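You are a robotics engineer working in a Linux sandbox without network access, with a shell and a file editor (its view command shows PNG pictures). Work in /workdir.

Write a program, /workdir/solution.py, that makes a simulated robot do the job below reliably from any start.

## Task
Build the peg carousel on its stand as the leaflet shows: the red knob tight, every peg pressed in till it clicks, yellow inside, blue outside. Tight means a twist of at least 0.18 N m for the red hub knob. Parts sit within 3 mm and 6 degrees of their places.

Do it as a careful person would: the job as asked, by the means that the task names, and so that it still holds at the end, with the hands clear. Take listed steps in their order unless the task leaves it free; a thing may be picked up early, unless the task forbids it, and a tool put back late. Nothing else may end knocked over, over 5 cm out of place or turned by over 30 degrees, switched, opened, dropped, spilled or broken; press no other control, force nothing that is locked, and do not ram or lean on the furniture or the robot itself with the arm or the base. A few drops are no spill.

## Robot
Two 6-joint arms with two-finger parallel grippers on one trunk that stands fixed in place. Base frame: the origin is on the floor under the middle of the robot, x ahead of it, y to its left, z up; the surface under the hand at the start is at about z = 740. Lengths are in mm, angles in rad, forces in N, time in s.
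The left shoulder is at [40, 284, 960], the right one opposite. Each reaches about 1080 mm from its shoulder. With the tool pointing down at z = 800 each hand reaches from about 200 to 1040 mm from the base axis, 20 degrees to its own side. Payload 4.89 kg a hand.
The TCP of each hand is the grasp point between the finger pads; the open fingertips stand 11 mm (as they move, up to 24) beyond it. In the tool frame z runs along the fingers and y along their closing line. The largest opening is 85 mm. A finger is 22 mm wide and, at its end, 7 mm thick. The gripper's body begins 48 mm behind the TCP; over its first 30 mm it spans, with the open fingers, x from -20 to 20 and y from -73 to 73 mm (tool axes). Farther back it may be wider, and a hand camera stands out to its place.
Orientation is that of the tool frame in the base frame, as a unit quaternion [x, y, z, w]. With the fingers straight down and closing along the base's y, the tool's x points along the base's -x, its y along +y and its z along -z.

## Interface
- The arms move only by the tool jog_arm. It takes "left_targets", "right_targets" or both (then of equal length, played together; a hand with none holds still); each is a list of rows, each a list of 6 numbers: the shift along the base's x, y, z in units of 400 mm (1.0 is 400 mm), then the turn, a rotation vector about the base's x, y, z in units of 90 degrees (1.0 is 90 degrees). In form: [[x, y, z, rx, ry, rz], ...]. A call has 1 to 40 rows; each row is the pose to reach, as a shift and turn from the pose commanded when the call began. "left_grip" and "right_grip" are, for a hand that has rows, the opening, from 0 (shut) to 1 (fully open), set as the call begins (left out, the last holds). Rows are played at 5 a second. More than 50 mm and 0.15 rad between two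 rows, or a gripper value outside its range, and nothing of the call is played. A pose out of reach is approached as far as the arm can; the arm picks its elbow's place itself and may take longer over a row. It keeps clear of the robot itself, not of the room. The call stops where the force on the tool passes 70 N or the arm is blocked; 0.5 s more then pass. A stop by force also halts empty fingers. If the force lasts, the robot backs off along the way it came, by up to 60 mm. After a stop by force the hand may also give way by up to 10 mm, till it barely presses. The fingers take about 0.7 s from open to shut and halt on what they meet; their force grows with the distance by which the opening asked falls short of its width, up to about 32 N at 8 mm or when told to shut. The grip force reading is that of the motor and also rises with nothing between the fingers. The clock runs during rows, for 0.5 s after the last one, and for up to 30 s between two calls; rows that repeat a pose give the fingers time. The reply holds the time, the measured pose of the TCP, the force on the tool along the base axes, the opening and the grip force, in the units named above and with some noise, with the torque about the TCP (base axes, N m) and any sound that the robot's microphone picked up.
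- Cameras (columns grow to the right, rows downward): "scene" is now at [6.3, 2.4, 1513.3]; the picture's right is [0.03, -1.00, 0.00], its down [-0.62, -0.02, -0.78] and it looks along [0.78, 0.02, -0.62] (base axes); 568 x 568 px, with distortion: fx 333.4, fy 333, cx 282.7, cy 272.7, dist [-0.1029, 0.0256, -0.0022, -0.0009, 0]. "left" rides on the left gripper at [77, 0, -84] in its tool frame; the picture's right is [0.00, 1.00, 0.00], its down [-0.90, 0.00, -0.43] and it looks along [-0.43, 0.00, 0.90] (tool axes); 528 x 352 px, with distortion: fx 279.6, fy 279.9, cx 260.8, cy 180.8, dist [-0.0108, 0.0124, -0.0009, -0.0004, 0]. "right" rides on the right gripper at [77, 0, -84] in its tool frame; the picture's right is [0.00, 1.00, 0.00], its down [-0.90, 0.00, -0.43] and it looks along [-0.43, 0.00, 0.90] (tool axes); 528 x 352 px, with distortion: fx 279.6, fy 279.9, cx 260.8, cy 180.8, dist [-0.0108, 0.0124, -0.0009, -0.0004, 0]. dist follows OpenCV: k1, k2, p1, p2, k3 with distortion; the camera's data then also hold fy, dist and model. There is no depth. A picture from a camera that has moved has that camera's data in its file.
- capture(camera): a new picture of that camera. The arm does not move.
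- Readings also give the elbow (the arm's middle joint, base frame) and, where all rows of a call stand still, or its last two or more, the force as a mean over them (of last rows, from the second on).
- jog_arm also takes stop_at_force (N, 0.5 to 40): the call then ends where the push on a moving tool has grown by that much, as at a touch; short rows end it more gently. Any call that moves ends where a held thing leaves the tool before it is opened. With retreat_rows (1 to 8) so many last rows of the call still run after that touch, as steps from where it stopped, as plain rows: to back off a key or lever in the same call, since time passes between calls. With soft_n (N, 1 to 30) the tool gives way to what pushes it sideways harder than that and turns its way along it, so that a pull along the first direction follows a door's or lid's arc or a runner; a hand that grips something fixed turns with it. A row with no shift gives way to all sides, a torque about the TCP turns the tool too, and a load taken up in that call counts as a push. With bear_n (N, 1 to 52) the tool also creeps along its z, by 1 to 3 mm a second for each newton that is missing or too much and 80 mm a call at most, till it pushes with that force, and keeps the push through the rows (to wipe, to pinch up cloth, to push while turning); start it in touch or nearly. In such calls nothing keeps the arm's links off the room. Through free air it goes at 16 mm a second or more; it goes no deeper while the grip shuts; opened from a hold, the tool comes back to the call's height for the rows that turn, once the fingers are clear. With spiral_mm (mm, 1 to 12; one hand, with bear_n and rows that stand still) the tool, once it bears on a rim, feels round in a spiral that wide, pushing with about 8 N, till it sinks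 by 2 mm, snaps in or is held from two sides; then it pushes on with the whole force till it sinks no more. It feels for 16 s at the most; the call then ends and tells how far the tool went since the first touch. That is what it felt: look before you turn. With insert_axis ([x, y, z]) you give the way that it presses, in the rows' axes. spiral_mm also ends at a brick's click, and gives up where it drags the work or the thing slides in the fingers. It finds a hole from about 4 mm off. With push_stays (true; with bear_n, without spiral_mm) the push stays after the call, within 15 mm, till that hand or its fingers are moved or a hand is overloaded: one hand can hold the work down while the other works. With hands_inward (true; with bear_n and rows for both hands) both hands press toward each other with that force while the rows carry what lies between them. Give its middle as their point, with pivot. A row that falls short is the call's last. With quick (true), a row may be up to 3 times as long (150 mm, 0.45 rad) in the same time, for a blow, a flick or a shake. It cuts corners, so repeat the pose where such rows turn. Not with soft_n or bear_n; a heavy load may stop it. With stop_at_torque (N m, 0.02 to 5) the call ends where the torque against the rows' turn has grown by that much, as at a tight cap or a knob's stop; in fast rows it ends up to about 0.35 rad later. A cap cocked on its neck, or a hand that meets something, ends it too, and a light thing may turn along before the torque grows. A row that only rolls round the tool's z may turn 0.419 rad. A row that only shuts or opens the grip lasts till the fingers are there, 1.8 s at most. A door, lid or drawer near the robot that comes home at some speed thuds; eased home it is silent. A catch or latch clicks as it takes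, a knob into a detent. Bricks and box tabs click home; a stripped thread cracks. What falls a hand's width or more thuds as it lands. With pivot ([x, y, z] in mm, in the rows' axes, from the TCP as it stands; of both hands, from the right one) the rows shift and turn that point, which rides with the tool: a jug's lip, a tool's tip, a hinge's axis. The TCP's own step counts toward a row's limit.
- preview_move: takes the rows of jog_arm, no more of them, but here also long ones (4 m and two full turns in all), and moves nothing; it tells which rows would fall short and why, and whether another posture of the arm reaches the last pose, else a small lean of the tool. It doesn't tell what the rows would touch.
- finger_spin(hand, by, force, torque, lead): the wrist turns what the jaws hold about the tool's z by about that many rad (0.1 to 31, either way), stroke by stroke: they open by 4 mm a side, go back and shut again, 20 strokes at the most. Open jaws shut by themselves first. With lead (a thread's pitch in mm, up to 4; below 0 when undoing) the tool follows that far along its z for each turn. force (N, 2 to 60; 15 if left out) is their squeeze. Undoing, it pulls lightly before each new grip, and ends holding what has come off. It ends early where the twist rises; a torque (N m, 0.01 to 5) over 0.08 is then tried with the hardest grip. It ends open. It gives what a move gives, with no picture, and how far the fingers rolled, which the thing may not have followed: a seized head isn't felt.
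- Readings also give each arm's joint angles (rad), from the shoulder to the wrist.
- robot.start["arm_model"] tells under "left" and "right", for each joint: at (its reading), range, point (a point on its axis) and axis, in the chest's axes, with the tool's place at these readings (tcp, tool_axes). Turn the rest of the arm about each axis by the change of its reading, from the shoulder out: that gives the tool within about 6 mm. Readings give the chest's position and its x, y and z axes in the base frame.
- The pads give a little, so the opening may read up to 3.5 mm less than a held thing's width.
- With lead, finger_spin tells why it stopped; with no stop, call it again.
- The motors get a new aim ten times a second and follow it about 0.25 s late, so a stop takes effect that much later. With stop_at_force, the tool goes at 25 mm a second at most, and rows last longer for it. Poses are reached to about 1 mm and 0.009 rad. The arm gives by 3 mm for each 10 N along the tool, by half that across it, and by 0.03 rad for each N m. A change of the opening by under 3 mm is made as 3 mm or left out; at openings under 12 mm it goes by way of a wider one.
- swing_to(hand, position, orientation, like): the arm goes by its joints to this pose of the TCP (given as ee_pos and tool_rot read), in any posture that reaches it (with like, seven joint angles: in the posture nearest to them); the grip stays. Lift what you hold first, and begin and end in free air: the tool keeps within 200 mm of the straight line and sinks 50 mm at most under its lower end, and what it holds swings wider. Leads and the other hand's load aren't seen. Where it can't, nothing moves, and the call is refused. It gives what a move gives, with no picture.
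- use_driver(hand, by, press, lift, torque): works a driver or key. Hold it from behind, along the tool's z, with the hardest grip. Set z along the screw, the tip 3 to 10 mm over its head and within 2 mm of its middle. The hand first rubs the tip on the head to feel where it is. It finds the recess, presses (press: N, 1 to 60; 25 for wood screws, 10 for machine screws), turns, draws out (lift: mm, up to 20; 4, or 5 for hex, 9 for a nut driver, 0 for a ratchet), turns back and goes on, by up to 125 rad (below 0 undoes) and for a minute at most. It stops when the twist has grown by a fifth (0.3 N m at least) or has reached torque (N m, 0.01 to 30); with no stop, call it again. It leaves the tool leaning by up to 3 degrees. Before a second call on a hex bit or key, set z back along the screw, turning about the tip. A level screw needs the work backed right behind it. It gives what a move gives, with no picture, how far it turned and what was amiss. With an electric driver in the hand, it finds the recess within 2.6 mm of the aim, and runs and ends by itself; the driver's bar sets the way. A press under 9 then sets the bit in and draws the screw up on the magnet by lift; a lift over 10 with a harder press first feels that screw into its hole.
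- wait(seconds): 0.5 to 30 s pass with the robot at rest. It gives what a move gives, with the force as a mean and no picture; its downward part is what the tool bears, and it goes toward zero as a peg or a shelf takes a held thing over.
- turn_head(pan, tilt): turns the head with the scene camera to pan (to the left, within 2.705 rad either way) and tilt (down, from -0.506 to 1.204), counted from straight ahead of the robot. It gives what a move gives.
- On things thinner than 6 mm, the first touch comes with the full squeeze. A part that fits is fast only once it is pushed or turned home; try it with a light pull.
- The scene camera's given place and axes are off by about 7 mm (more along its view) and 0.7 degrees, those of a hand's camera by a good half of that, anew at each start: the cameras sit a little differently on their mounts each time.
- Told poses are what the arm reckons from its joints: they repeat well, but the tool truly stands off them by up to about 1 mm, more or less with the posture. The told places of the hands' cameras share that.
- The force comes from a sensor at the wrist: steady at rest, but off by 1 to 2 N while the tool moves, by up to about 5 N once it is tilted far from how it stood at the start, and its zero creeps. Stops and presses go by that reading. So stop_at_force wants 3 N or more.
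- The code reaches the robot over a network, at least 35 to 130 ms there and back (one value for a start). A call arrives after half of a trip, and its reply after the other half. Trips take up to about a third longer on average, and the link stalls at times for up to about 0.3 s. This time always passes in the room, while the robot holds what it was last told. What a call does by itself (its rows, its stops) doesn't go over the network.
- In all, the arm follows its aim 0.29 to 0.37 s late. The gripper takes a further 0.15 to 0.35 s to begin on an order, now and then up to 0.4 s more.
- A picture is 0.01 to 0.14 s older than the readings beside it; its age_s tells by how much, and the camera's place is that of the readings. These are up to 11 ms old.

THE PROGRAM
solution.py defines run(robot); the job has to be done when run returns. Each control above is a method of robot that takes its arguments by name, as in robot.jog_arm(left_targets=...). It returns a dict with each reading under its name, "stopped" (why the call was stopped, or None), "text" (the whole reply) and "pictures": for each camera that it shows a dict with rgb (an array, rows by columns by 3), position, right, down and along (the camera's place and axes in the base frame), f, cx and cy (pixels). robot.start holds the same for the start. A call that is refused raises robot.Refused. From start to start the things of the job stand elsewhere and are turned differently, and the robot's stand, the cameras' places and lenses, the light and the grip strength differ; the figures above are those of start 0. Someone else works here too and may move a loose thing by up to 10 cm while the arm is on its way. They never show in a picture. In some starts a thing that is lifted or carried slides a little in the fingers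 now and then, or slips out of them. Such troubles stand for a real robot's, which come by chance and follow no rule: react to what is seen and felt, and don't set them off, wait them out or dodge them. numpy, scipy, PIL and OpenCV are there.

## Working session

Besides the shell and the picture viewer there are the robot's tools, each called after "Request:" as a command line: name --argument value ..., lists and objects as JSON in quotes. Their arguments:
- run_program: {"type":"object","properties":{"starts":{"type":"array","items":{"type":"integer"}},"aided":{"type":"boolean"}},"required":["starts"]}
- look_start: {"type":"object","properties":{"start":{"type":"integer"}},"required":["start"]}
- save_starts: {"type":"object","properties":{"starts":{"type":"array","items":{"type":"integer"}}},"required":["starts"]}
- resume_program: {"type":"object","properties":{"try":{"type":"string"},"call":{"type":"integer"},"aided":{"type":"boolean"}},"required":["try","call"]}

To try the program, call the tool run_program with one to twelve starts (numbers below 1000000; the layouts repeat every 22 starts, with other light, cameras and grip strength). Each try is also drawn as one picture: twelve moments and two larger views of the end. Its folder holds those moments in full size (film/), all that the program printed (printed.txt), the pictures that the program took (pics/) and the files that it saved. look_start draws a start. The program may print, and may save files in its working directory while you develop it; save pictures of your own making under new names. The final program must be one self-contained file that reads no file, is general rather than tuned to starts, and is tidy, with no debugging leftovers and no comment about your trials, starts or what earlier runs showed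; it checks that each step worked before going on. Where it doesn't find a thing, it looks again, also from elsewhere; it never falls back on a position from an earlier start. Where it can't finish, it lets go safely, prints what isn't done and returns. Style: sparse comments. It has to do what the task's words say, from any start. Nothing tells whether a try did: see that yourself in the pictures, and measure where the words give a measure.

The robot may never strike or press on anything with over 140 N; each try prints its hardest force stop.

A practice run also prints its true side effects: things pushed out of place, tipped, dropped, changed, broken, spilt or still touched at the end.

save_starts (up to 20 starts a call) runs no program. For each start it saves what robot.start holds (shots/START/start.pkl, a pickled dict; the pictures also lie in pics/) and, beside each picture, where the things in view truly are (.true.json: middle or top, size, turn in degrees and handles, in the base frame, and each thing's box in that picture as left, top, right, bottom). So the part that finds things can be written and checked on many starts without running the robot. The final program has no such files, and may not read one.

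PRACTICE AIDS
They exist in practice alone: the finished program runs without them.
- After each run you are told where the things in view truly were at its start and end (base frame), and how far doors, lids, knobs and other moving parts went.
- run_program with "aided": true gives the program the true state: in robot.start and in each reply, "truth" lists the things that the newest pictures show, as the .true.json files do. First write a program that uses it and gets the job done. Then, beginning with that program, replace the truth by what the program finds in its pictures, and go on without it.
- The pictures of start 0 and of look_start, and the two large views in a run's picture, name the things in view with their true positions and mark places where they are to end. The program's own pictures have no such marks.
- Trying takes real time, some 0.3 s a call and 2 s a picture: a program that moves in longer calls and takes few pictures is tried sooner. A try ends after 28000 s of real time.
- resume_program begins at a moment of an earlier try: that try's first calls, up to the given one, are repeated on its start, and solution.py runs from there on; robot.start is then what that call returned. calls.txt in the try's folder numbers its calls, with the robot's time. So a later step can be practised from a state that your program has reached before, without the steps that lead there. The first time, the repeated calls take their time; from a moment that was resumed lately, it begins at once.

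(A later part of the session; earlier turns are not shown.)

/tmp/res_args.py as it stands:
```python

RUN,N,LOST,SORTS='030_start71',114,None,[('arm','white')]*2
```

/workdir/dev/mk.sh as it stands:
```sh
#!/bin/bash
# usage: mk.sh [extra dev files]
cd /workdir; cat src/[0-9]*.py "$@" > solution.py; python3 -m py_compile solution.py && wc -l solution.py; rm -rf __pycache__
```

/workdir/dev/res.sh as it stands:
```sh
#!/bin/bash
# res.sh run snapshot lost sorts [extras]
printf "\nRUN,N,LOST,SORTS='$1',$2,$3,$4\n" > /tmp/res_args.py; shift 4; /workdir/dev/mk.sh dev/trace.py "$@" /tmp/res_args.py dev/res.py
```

```bash
cd /workdir && sed -n 1450,1900p solution.py
```

```text
        for hand, side in zip(self.hands[::-1], (-1, 1)):
            self.calibrate(hand)
            for point in self.around_stand(side * np.array([115, 85, 50]), 310):
                self.survey(point, hand)
        self.bench.find_leaflet()
        self.search([block.middle for block in self.bench.all("block")])

    def search(self, likely):
        """Looks at these places, then all round, till every part is accounted for."""
        bench = self.bench
        points = [bench.stand.middle, *self.around_stand((-140, -100, -65, -30, 30, 65, 100, 140, 180), 260),
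                  *self.around_stand((125, 95, 65, 40, -40, -65, -95, -125), 450),
                  *self.around_stand((-60, -100, -140, 180, 140, 100, 60), 135)]
        if likely:
            points.sort(key=lambda point: np.linalg.norm(point - likely[0]))
        for point in likely + points:
            overview = self.survey(point) if bench.missing() else []
            for sort in bench.missing() if overview else ():
                spot = bench.spot_stray(overview, *sort) if sort in bench.missing() else None
                views = [] if spot is None else self.look_round(spot[:3, 3], 240)
                for view in views:
                    bench.notice(view)
                if views and sort in bench.missing():
                    bench.notice_stray(views, *sort, spot)
        bench.doubted.clear()

    def find_again(self, thing):
        self.bench.doubt(thing)
        self.search([thing.middle])

    def refit_stand(self, views):
        stand = self.bench.stand
        masks = [self.bench.hidden(view, stand) for view in views]
        pose, share = fit_pose(lambda at, reach: [ring_edges(v, at, reach, mask) for v, mask in zip(views, masks)],
                               stand.pose, (5, 5, 0, 0, 0, 0))
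        if share < 0.35:
            raise Setback("the stand is not where it was", stand)
        self.bench.move(stand, pose)

    def refit_block(self, view):
        """Finds the block's pose anew, and returns the change."""
        block = self.bench.all("block")[0]
        pose, share = self.bench.fit([view], block, (5, 5, 0, 0, 0, 0.05), (9, 5, 3, 2))
        change = pose @ inverse(block.pose) if share > 0.7 else np.eye(4)
        self.bench.move(block, change @ block.pose)
        return change

    def pick(self, way):
        """Closes the fingers on a part, after a last look at it."""
        hand, part, grasp = way.hand, way.part, way.grasp
        self.make_way_for(hand)
        self.travel(hand, backed(part.pose @ grasp, part.kind), OPEN[part.kind])
        give = (4, 4, 0, 0, 0, 0.05 if part.kind == "arm" or part.rest else 0)
        view = hand.look()
        if self.bench.in_view(view, part) > 0.3:
            pose, share = self.bench.fit([view], part, give, (9, 5, 3, 2), frame(part.middle))
            if share < (0.4 if part.rest else 0.55):
                raise Setback(f"the {part.name} is not where it was", part)
            part.pose = pose
        hand.line(backed(part.pose @ grasp, part.kind))
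        if not hand.line(part.pose @ grasp, stop_at_force=6):
            if gap_between(hand.pose, part.pose @ grasp)[0] > 2.5:
                raise Setback(f"the fingers met something beside the {part.name}", part)
            hand.line(shifted(hand.pose, 1.5 * UP))
        hand.set_opening(0)
        if not -4 < hand.opening - WIDTH[part.kind] < 6:
            raise Setback(f"the fingers did not close on the {part.name}", part)
        across = hand.pose[:3, 1]
        part.pose = shifted(part.pose, (hand.pose[:3, 3] - part.middle) @ across * across)
        pose, share = self.bench.fit([hand.look()], part, give, axes=frame(part.middle))
        part.pose = pose if share > 0.55 else part.pose
        hand.take(part)

    @staticmethod
    def lift(hand):
        if not hand.line(shifted(hand.aim, LIFT[hand.held.kind] * UP), stop_at_force=20):
            part, hand.held = hand.held, None
            raise Setback(f"the {part.name} did not come up", part)

    def check_grip(self, hand, view):
        """Finds how the held part sits in the fingers now."""
        part = hand.held
        hand.check_hold()
        pose, share = self.bench.fit([view], part, (0.5, 0.5, 0, 0, 0, 0), (3, 2))
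        if share < 0.75:
            pads = hand.pose @ flat(0, 0, 12)
            slid, better = self.bench.fit([view], part, (3, 0.3, 5, 0.005, 0.1, 0.005), (12, 8, 5, 3, 2), pads)
            pose = slid if better > share + 0.15 else pose
        part.pose = pose
        hand.take(part)

    @staticmethod
    def lower(hand, goal, force=5):
        """Lowers the held part till it touches, and returns how far above the goal that is."""
        hand.line(hand.over(goal, -9), stop_at_force=force)
        hand.check_hold()
        return hand.held.pose[2, 3] - goal[2, 3]

    def slip_on(self, hand, goal):
        """Lowers the held part into or onto its seat, feeling round if it stops on the rim."""
        part = hand.held
        hand.line(hand.over(goal, MOUTH[part.kind] + 3))
        if all(self.lower(hand, goal) > ENTERED[part.kind] for _ in range(2)):
            hand.play([hand.aim] * 2, bear_n=6, spiral_mm=3, insert_axis=[0, 0, -1])
            hand.ease()
            if hand.is_empty() or part.pose[2, 3] - goal[2, 3] > ENTERED[part.kind]:
                hand.line(hand.over(goal, LIFT[part.kind]), 8)
                raise Setback(f"the {part.name} did not go in")

    def tap_in(self, hand, hole):
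        """Feels for a hole of the block by tapping with the held peg, since a spiral would drag the block along."""
        aside = hand.aim[:3, 1]
        taps = sorted(itertools.product(range(-6, 7, 2), (0, -1.5, 1.5)), key=lambda tap: np.hypot(tap[0], 3 * tap[1]))
        for x, y in taps[:13]:
            spot = shifted(hole, x * np.cross(aside, UP) + y * aside)
            hand.line(hand.over(spot, LIFT["peg"]))
            if self.lower(hand, spot) < 7:
                return
            hand.line(hand.over(spot, LIFT["peg"]))
        raise Setback(f"the {hand.held.name} did not go into the block")

    @staticmethod
    def let_go(hand):
        kind, hand.held = hand.held.kind, None
        one_finger_below = abs(hand.pose[2, 1]) > 0.4
        hand.set_opening(hand.opening + 3.5 if one_finger_below else OPEN[kind])
        hand.line(backed(hand.aim, kind), 12)

    def set_down(self, hand, spot):
        part = hand.held
        self.travel(hand, hand.over(spot, LIFT[part.kind]))
        view = hand.look()
        self.check_grip(hand, view)
        if part.kind == "peg" and not part.rest:
            spot = self.refit_block(view) @ spot
            self.tap_in(hand, spot)
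        else:
            self.lower(hand, spot, 4)
        self.let_go(hand)
        part.pose = spot

    def shift(self, way):
        """Takes a part to a resting place, if there is a way, and tells whether it did."""
        if way:
            fallen = way.part.rest
            self.pick(way)
            self.lift(way.hand)
            self.set_down(way.hand, way.goal)
            if fallen and way.part.kind != "peg":
                self.find_again(way.part)
        return bool(way)

    def touch(self, thing, point, hands=None):
        """Brings shut fingertips down on a point of a thing. Returns the hand, and how far above the point it is."""
        points = [apply(thing.pose, point)]
        for hand, pose in (self.planner.touches(points, [thing], hands) or self.planner.touches(points, [thing]))[:1]:
            self.make_way_for(hand)
            self.travel(hand, shifted(pose, 2 * HOVER * UP), 0)
            if not hand.line(shifted(pose, -HOVER * UP), stop_at_force=4):
                return hand, hand.pose[2, 3] - pose[2, 3]
        raise Setback(f"the {thing.name} is not to be felt in its place", thing)

    def drag(self, part):
        """Slides a part, or the block it stands in, a little way with the fingertips, and tells whether it did."""
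        plan = self.planner.drag(part)
        if plan:
            thing, hand, start, pull, pushes = plan
            self.make_way_for(hand)
            self.travel(hand, shifted(start, HOVER * UP), 0)
            if pushes:
                if hand.line(start, stop_at_force=5):
                    hand.line(shifted(start, pull), stop_at_force=12)
            elif not hand.line(shifted(start, -5 * UP), stop_at_force=3):
                pressed = shifted(hand.pose, -(5 if thing.kind == "block" else 2) * UP)
                hand.play([pressed, *straight(pressed, shifted(pressed, pull), 5)], stop_at_force=30)
            hand.line(shifted(hand.pose, HOVER * UP))
            self.bench.move(thing, shifted(thing.pose, pull))
            thing.dragged += pull
            self.find_again(part)
        return bool(plan)

    def put_away(self, hand):
        """Sets the held part down where there is room, or else on what lies below it."""
        part, balls, obstacles = hand.held, hand.load(), self.planner.obstacles(hand)

        def suits(spot):
            down, up = (hand.over(spot, height) for height in (0, LIFT[part.kind]))
            return (hand.kin.reaches(np.array([down, up]), 0.05).all() and hand.room(up, balls, obstacles) > 4
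                    and hand.room(down, gripper_balls(OPEN[part.kind]), obstacles) > 0)

        with suppress(Setback, StopIteration):
            self.set_down(hand, next(filter(suits, self.planner.resting_places(part, RESTS[part.kind][part.rest]))))
        if hand.held and not hand.is_empty():
            hand.line(shifted(hand.aim, (TABLE - hand.aim[2, 3]) * UP), stop_at_force=4)
            self.let_go(hand)

    def free_hands(self):
        """Empties the hands and takes them out from among the things. Returns the parts that they had."""
        parts = [hand.held for hand in self.hands if hand.held]
        for hand in self.hands:
            if hand.held and not hand.is_empty():
                self.put_away(hand)
            if hand.held:
                self.bench.things.remove(hand.held)
                hand.held = None
            if hand.room(hand.pose, hand.load(), self.planner.obstacles(hand)) < 6:
                hand.ease()
                hand.set_opening(hand.opening + 5)
                hand.line(backed(hand.aim, "peg"), 10)
        return parts

    def recover(self, doubted):
        parts = self.free_hands()
        if doubted is self.bench.stand:
            self.calibrate(self.nearer_hand(doubted.middle))
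        elif doubted:
            parts.append(doubted)
        for part in parts:
            self.bench.doubt(part)
        self.search([part.middle for part in parts])


SEATS = {
    ("arm", "white"): [pose @ flat(PIN_CIRCLE, 0, ARM_SEAT) for pose in turned_round(np.eye(4), 6)],
    ("disc", "teal"): turned_round(flat(0, 0, DISC_SEAT), 16),
    ("knob", "red"): turned_round(flat(0, 0, KNOB_SEAT), 16),
    **{("peg", colour): turned_round(flat(x, 0, SOCKET_HEIGHT - STEM), 2) for colour, x in SOCKETS.items()},
}
KNOB_TORQUE, KNOB_PITCH = 0.3, 1.25
HARDEST_PRESS = 50.0


class Job(Worker):
    def persist(self, step, *arguments):
        setback = None
        for _ in range(7):
            try:
                if setback and self.bench:
                    self.recover(setback.thing)
                return step(*arguments)
            except Setback as latest:
                print(f"Setback: {latest}.")
                setback = latest
        raise setback

    def fetch(self, sort, goals):
        """Grips a loose part so that it can be taken to one of these poses, moving it first if need be."""
        bench, planner, upright = self.bench, self.planner, sort[0] == "knob"

        def rank(way):
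            # What lies on top goes first, and so do pegs that the growing carousel would hem in.
            distance = min(np.linalg.norm(way.part.middle - bench.stand.middle), 270)
            return way.cost - 10 * way.part.middle[2] + (distance if way.part.kind == "peg" else 0)

        for _ in range(12):
            parts = sorted(bench.loose(*sort), key=lambda part: np.linalg.norm(part.middle[:2]))
            if any(self.shift(planner.righting(part)) for part in parts if part.rest):
                continue
            standing = [part for part in parts if not part.rest]
            ways = [planner.carry(part, [goal for goal in goals if has_entered(part, goal)] or goals, upright)
                    for part in standing]
            if any(ways):
                way = min(filter(None, ways), key=rank)
                self.pick(way)
                return way
            if not (any(self.shift(planner.stopover(part, goals, upright)) for part in standing)
                    or any(self.shift(planner.clearing(part)) for part in parts) or any(map(self.drag, parts))):
                break
        raise Setback(f"no {sort[1]} {sort[0]} can be found and reached", next(iter(bench.loose(*sort)), None))

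    def fit_part(self, sort):
        bench, kind = self.bench, sort[0]
        bases = bench.fitted("arm") if kind == "peg" else [bench.stand]
        vacant = [(base, seat) for base, seat in itertools.product(bases, SEATS[sort])
                  if all(gap_between(base.pose @ seat, part.pose)[0] > 10 for part in bench.fitted(kind))]
        goals = [base.pose @ seat for base, seat in vacant]
        way = self.fetch(sort, goals)
        hand, part = way.hand, way.part
        base, seat = next(place for place, goal in zip(vacant, goals) if goal is way.goal)
        if not has_entered(part, way.goal):
            self.lift(hand)
            self.travel(hand, hand.over(way.goal, LIFT[kind]))
            view = hand.look()
            if kind == "peg" and bench.in_view(view, base, circle(7, STEM) + seat[:3, 3]) < 0.7:
                view = self.look_aside(hand) or view
            self.check_grip(hand, view)
            self.refit_stand([view])
            if kind == "peg":
                self.refit_arm([view], base)
            self.slip_on(hand, base.pose @ seat)
        if kind == "peg":
            self.click_in(hand, base, seat)
        elif kind == "knob":
            self.tighten(hand, base.pose @ seat)
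        else:
            self.leave(hand, base.pose @ seat)
        part.pose, part.fitted_to = base.pose @ seat, base

    def leave(self, hand, goal):
        """Lets the held part go, and sees that it stays at its goal."""
        part = hand.held
        self.let_go(hand)
        part.pose, view = goal, hand.look()
        pose, share = self.bench.fit([view], part, (2, 2, 0, 0, 0, 0.03), yaws=(0, -3, 3))
        if share < 0.5 or gap_between(pose, goal)[0] > 2.8:
            raise Setback(f"the {part.name} does not sit in its place", part)
        if part.kind == "arm" and self.bench.socket_shade(view, part) < 0.15:
            self.feel_face(hand, part)

    def feel_face(self, hand, arm):
        """Feels for the step from an arm's beam up to its sockets."""
        heights = []
        for x in (36, SOCKETS["yellow"]):
            heights.append(self.touch(arm, (x, 0, SOCKET_HEIGHT), [hand])[1])
            hand.line(shifted(hand.pose, 2 * HOVER * UP))
        if heights[1] - heights[0] < 1.6:
            arm.pose = arm.pose @ frame(SOCKET_HEIGHT * UP, (np.pi, 0, 0))
            raise Setback(f"the {arm.name} lies upside down")

    def tighten(self, hand, seat):
        knob, hand.held = hand.held, None
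        height = knob.pose[2, 3] - seat[2, 3]
        for _ in range(9):
            hand.spin(12.5, torque=KNOB_TORQUE, lead=KNOB_PITCH)
            tight = "torque asked" in hand.stopped
            knob.pose = shifted(seat, max(height - 2, 0) * UP)
            knob.pose, share = self.bench.fit([hand.look()], knob, (0.2, 0.2, 5, 0, 0, 0), (8, 5, 3, 2))
            height = knob.pose[2, 3] - seat[2, 3]
            if share < 0.3:
                raise Setback("the red knob has come off its post", knob)
            if tight and height < 2.5:
                hand.line(backed(hand.aim, "knob"), 12)
                return
            place = seat[:3, 3] + (max(height + 2, 4.5) + fingertip(WIDTH["knob"])) * UP
            hand.line(shifted(hand.aim, place - hand.aim[:3, 3]), opening=OPEN["knob"])
            if tight:
                # It binds before it is home: ease it off, and turn it on again.
                hand.spin(-1.5, lead=-KNOB_PITCH)
        raise Setback("the red knob does not get tight", knob)

    @staticmethod
    def press(hand, lowest):
        """Presses down till it clicks, and tells whether it did."""
        clicks = hand.clicks
        for _ in range(14):
            if hand.clicks > clicks or hand.force[2] > HARDEST_PRESS or hand.pose[2, 3] < lowest:
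                break
            hand.line(shifted(hand.aim, -2.5 * UP))
        if hand.clicks > clicks and hand.force[2] < 15:
            hand.line(shifted(hand.aim, -2.5 * UP))
        hand.ease()
        return hand.clicks > clicks

    def click_in(self, hand, arm, seat):
        peg = hand.held
        clicked = self.press(hand, hand.over(arm.pose @ seat, -5)[2, 3])
        if clicked:
            self.straighten(hand, arm, seat)
        self.let_go(hand)
        if not clicked:
            self.push_home(peg, arm.pose @ seat)

    def push_home(self, peg, goal):
        """Presses on a peg's top, where the grip alone could not make it click."""
        peg.pose = goal
        hand, height = self.touch(peg, (0, 0, PEG_HEIGHT))
        home = shifted(hand.pose, -height * UP)
        has_clicked = abs(height) < 1.8 and sum(each.clicks for each in self.hands) > len(self.bench.fitted("peg"))
        is_home = self.press(hand, home[2, 3] - 3) or has_clicked
        hand.line(shifted(home, 2 * HOVER * UP), 10)
        if not is_home:
            raise Setback(f"the {peg.name} does not click", peg)

    def slot_of(self, arm):
        slots = self.bench.stand.pose @ np.array(SEATS["arm", "white"])
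        return min(slots, key=lambda slot: gap_between(slot, arm.pose)[0])

    def refit_arm(self, views, arm):
        """Finds how an arm is turned within the play of its slot."""
        turned = wrap(yaw_of(arm.pose) - yaw_of(self.slot_of(arm))) / DEG
        pose, share = self.bench.fit(views, arm, (0.3, 0.3, 0, 0, 0, 0.03), yaws=(0, *(np.arange(-4, 5, 2) - turned)))
        if share > 0.6:
            self.bench.move(arm, pose)

    def straighten(self, hand, arm, seat):
        """Swings an arm to the middle of its slot by the held peg, which sits in it."""
        slot, peg = self.slot_of(arm), hand.held.pose
        shift = ((slot @ seat)[:3, 3] - peg[:3, 3]) @ slot[:3, 1] * slot[:3, 1]
        turn = wrap(yaw_of(slot) - yaw_of(peg), np.pi)
        hand.line(frame(peg[:3, 3] + shift, turn * UP) @ frame(-peg[:3, 3]) @ hand.pose, 3, stop_at_force=15)
        self.bench.move(arm, slot)

    def inspect(self):
        """Looks the carousel over, sets crooked arms straight, and tells whether all was as it should be."""
        bench = self.bench
        views = self.look_round(bench.stand.middle, 280)
        self.refit_stand(views)
        for arm in bench.fitted("arm"):
            self.refit_arm(views, arm)
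        for peg in bench.fitted("peg"):
            shown = [bench.shows(view, peg, peg.colour) for view in views if bench.in_view(view, peg) > 0.7]
            if len(shown) > 1 and max(shown) < 0.15:
                raise Setback(f"a {peg.name} has come out", peg)
        for peg in bench.fitted("peg", "blue"):
            arm = peg.fitted_to
            if gap_between(arm.pose, self.slot_of(arm))[1] > 1.0 * DEG and (way := self.planner.carry(peg, [peg.pose])):
                seat = inverse(arm.pose) @ peg.pose
                self.pick(way)
                self.straighten(way.hand, arm, seat)
                self.let_go(way.hand)
                peg.pose = arm.pose @ seat
                return False
        return True

    def undone(self):
        fitted = {sort: len(self.bench.fitted(*sort)) if self.bench else 0 for sort in STOCK}
        return {sort: count - fitted[sort] for sort, count in STOCK.items() if fitted[sort] < count}

    def build(self):
        self.persist(self.get_bearings)
        for _ in range(12):
            for sort, count in self.undone().items():
                if sort[0] == "peg":
                    self.persist(self.inspect)
                for _ in range(count):
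                    self.persist(self.fit_part, sort)
            if self.persist(self.inspect) and not self.undone():
                return
        raise Setback("an arm stays crooked in its slot")

    def stand_clear(self):
        if self.bench:
            self.free_hands()
            for hand in self.hands:
                self.park(hand)


def run(robot):
    job, faults = Job(robot), []
    for step in (job.build, job.stand_clear):
        try:
            step()
        except Exception as fault:
            faults.append(str(fault))
    faults += [f"{count} x {colour} {kind} not fitted" for (kind, colour), count in job.undone().items()]
    print(f"Not done: {'; '.join(faults)}." if faults else "The carousel is built.")
```

```bash
cd /workdir && cp solution.py /tmp/solution_clean_v6.py && cp -r src /tmp/src_v6b && cat dev/res.py && dev/res.sh 030_start71 114 None "[('arm','white')]*2"; ls
```

```text
# resume from a snapshot; RUN and N are filled in by res.sh
def run(robot):
    w=revive(robot,RUN,N); w.get_bearings=lambda:None
    for h in w.hands: h.aim=h.pose
    if LOST:
        h=min(w.hands,key=lambda h:h.opening); t=min(w.bench.loose(LOST[0]),key=lambda t:np.linalg.norm(t.pose[:2,3]-LOST[1:])); w.bench.things.remove(t); w.search([h.pose[:3,3]])
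    try:
        for sort in SORTS: w.persist(w.fit_part,sort)
        if not SORTS: w.build()
        print('done')
    except Setback as e: print('FAILED',e)
2001 solution.py
dev
pics
runs
shots
solution.py
src
start0
```

Request:
resume_program --try "030_start71" --call 114

```text
start 71: the program ran to its end; ended at 360 s after 94 calls; force stops 0; side effects: none; picture: runs/034_start71/film.png
truly, at the start (base frame, mm): carousel arm middle [594.0, 396.0, 748.0], turned -68.0 degrees; carousel arm middle [661.0, 415.0, 748.0], turned -58.0 degrees; carousel arm middle [719.0, 464.0, 748.0], turned -84.0 degrees; carousel arm middle [778.0, 469.0, 748.0], turned -79.0 degrees; carousel arm middle [924.0, 466.0, 748.0], turned -56.0 degrees; carousel arm middle [822.0, 533.0, 748.0], turned -60.0 degrees; locking disc middle [997.0, 14.0, 748.0], turned -75.0 degrees; red hub knob middle [1061.0, -83.0, 749.0], turned -69.0 degrees; yellow swivel peg middle [802.0, -71.0, 784.0], turned -102.0 degrees; yellow swivel peg middle [829.0, -236.0, 784.0], turned -102.0 degrees; yellow swivel peg middle [909.0, -146.0, 784.0], turned -102.0 degrees; yellow swivel peg middle [781.0, -172.0, 784.0], turned -102.0 degrees; yellow swivel peg middle [861.0, -83.0, 784.0], turned -102.0 degrees; yellow swivel peg middle [888.0, -248.0, 784.0], turned -102.0 degrees; blue swivel peg middle [850.0, -134.0, 784.0], turned -102.0 degrees; blue swivel peg middle [792.0, -122.0, 784.0], turned -102.0 degrees
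truly, at the end (base frame, mm): carousel arm middle [826.0, 91.0, 837.0], turned -77.0 degrees; carousel arm middle [873.0, 245.0, 837.0], turned 43.0 degrees; carousel arm middle [784.0, 272.0, 837.0], turned 103.0 degrees; carousel arm middle [716.0, 209.0, 837.0], turned 163.0 degrees; carousel arm middle [894.0, 155.0, 837.0], turned -17.0 degrees; carousel arm middle [737.0, 118.0, 837.0], turned -137.0 degrees; locking disc middle [997.0, 14.0, 748.0], turned -75.0 degrees; red hub knob middle [1061.0, -83.0, 749.0], turned -69.0 degrees; yellow swivel peg middle [802.0, -71.0, 784.0], turned -102.0 degrees; yellow swivel peg middle [829.0, -236.0, 784.0], turned -102.0 degrees; yellow swivel peg middle [909.0, -146.0, 784.0], turned -102.0 degrees; yellow swivel peg middle [781.0, -172.0, 784.0], turned -102.0 degrees; yellow swivel peg middle [861.0, -83.0, 784.0], turned -102.0 degrees; yellow swivel peg middle [888.0, -248.0, 784.0], turned -102.0 degrees; blue swivel peg middle [850.0, -134.0, 784.0], turned -102.0 degrees; blue swivel peg middle [792.0, -122.0, 784.0], turned -102.0 degrees
Setback: the white arm lies upside down.
done
```

View /workdir/runs/034_start71/film.png

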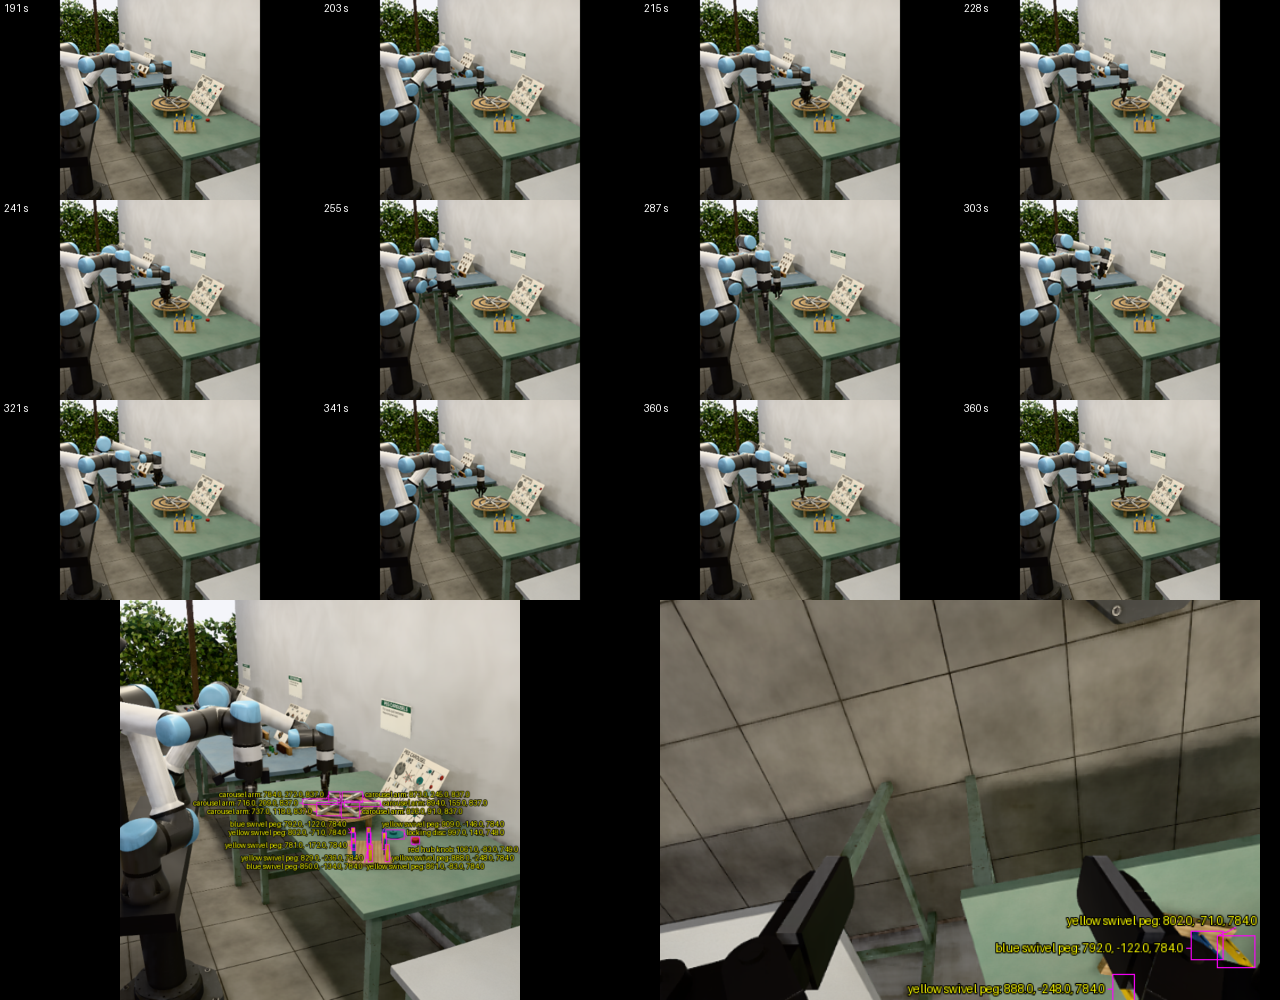

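```bash
cd /workdir && dev/mk.sh && cmp solution.py /tmp/solution_clean_v6.py && cat dev/ends.py; df -h /workdir | tail -1
```

```text
1895 solution.py
import sys,glob,cv2,numpy as np
ims=[]
for d in sorted(glob.glob(f'/workdir/runs/{sys.argv[1]}_*'),key=lambda d:int(d.split('start')[1])):
    F=sorted(glob.glob(d+'/pics/*t.png'),key=lambda f:int(f.split('/')[-1].split('_')[0])); im=cv2.imread(F[-2])[::-1,::-1][:,54:474].copy()
    cv2.putText(im,d.split('start')[1],(4,22),0,0.8,(0,255,255),2); ims.append(im)
while len(ims)%4: ims.append(ims[0]*0)
cv2.imwrite('/tmp/a.png',cv2.resize(np.vstack([np.hstack(ims[i:i+4]) for i in range(0,len(ims),4)]),None,fx=.85,fy=.85,interpolation=cv2.INTER_AREA))
/dev/vda        252G  5.4G   76G   7% /
```

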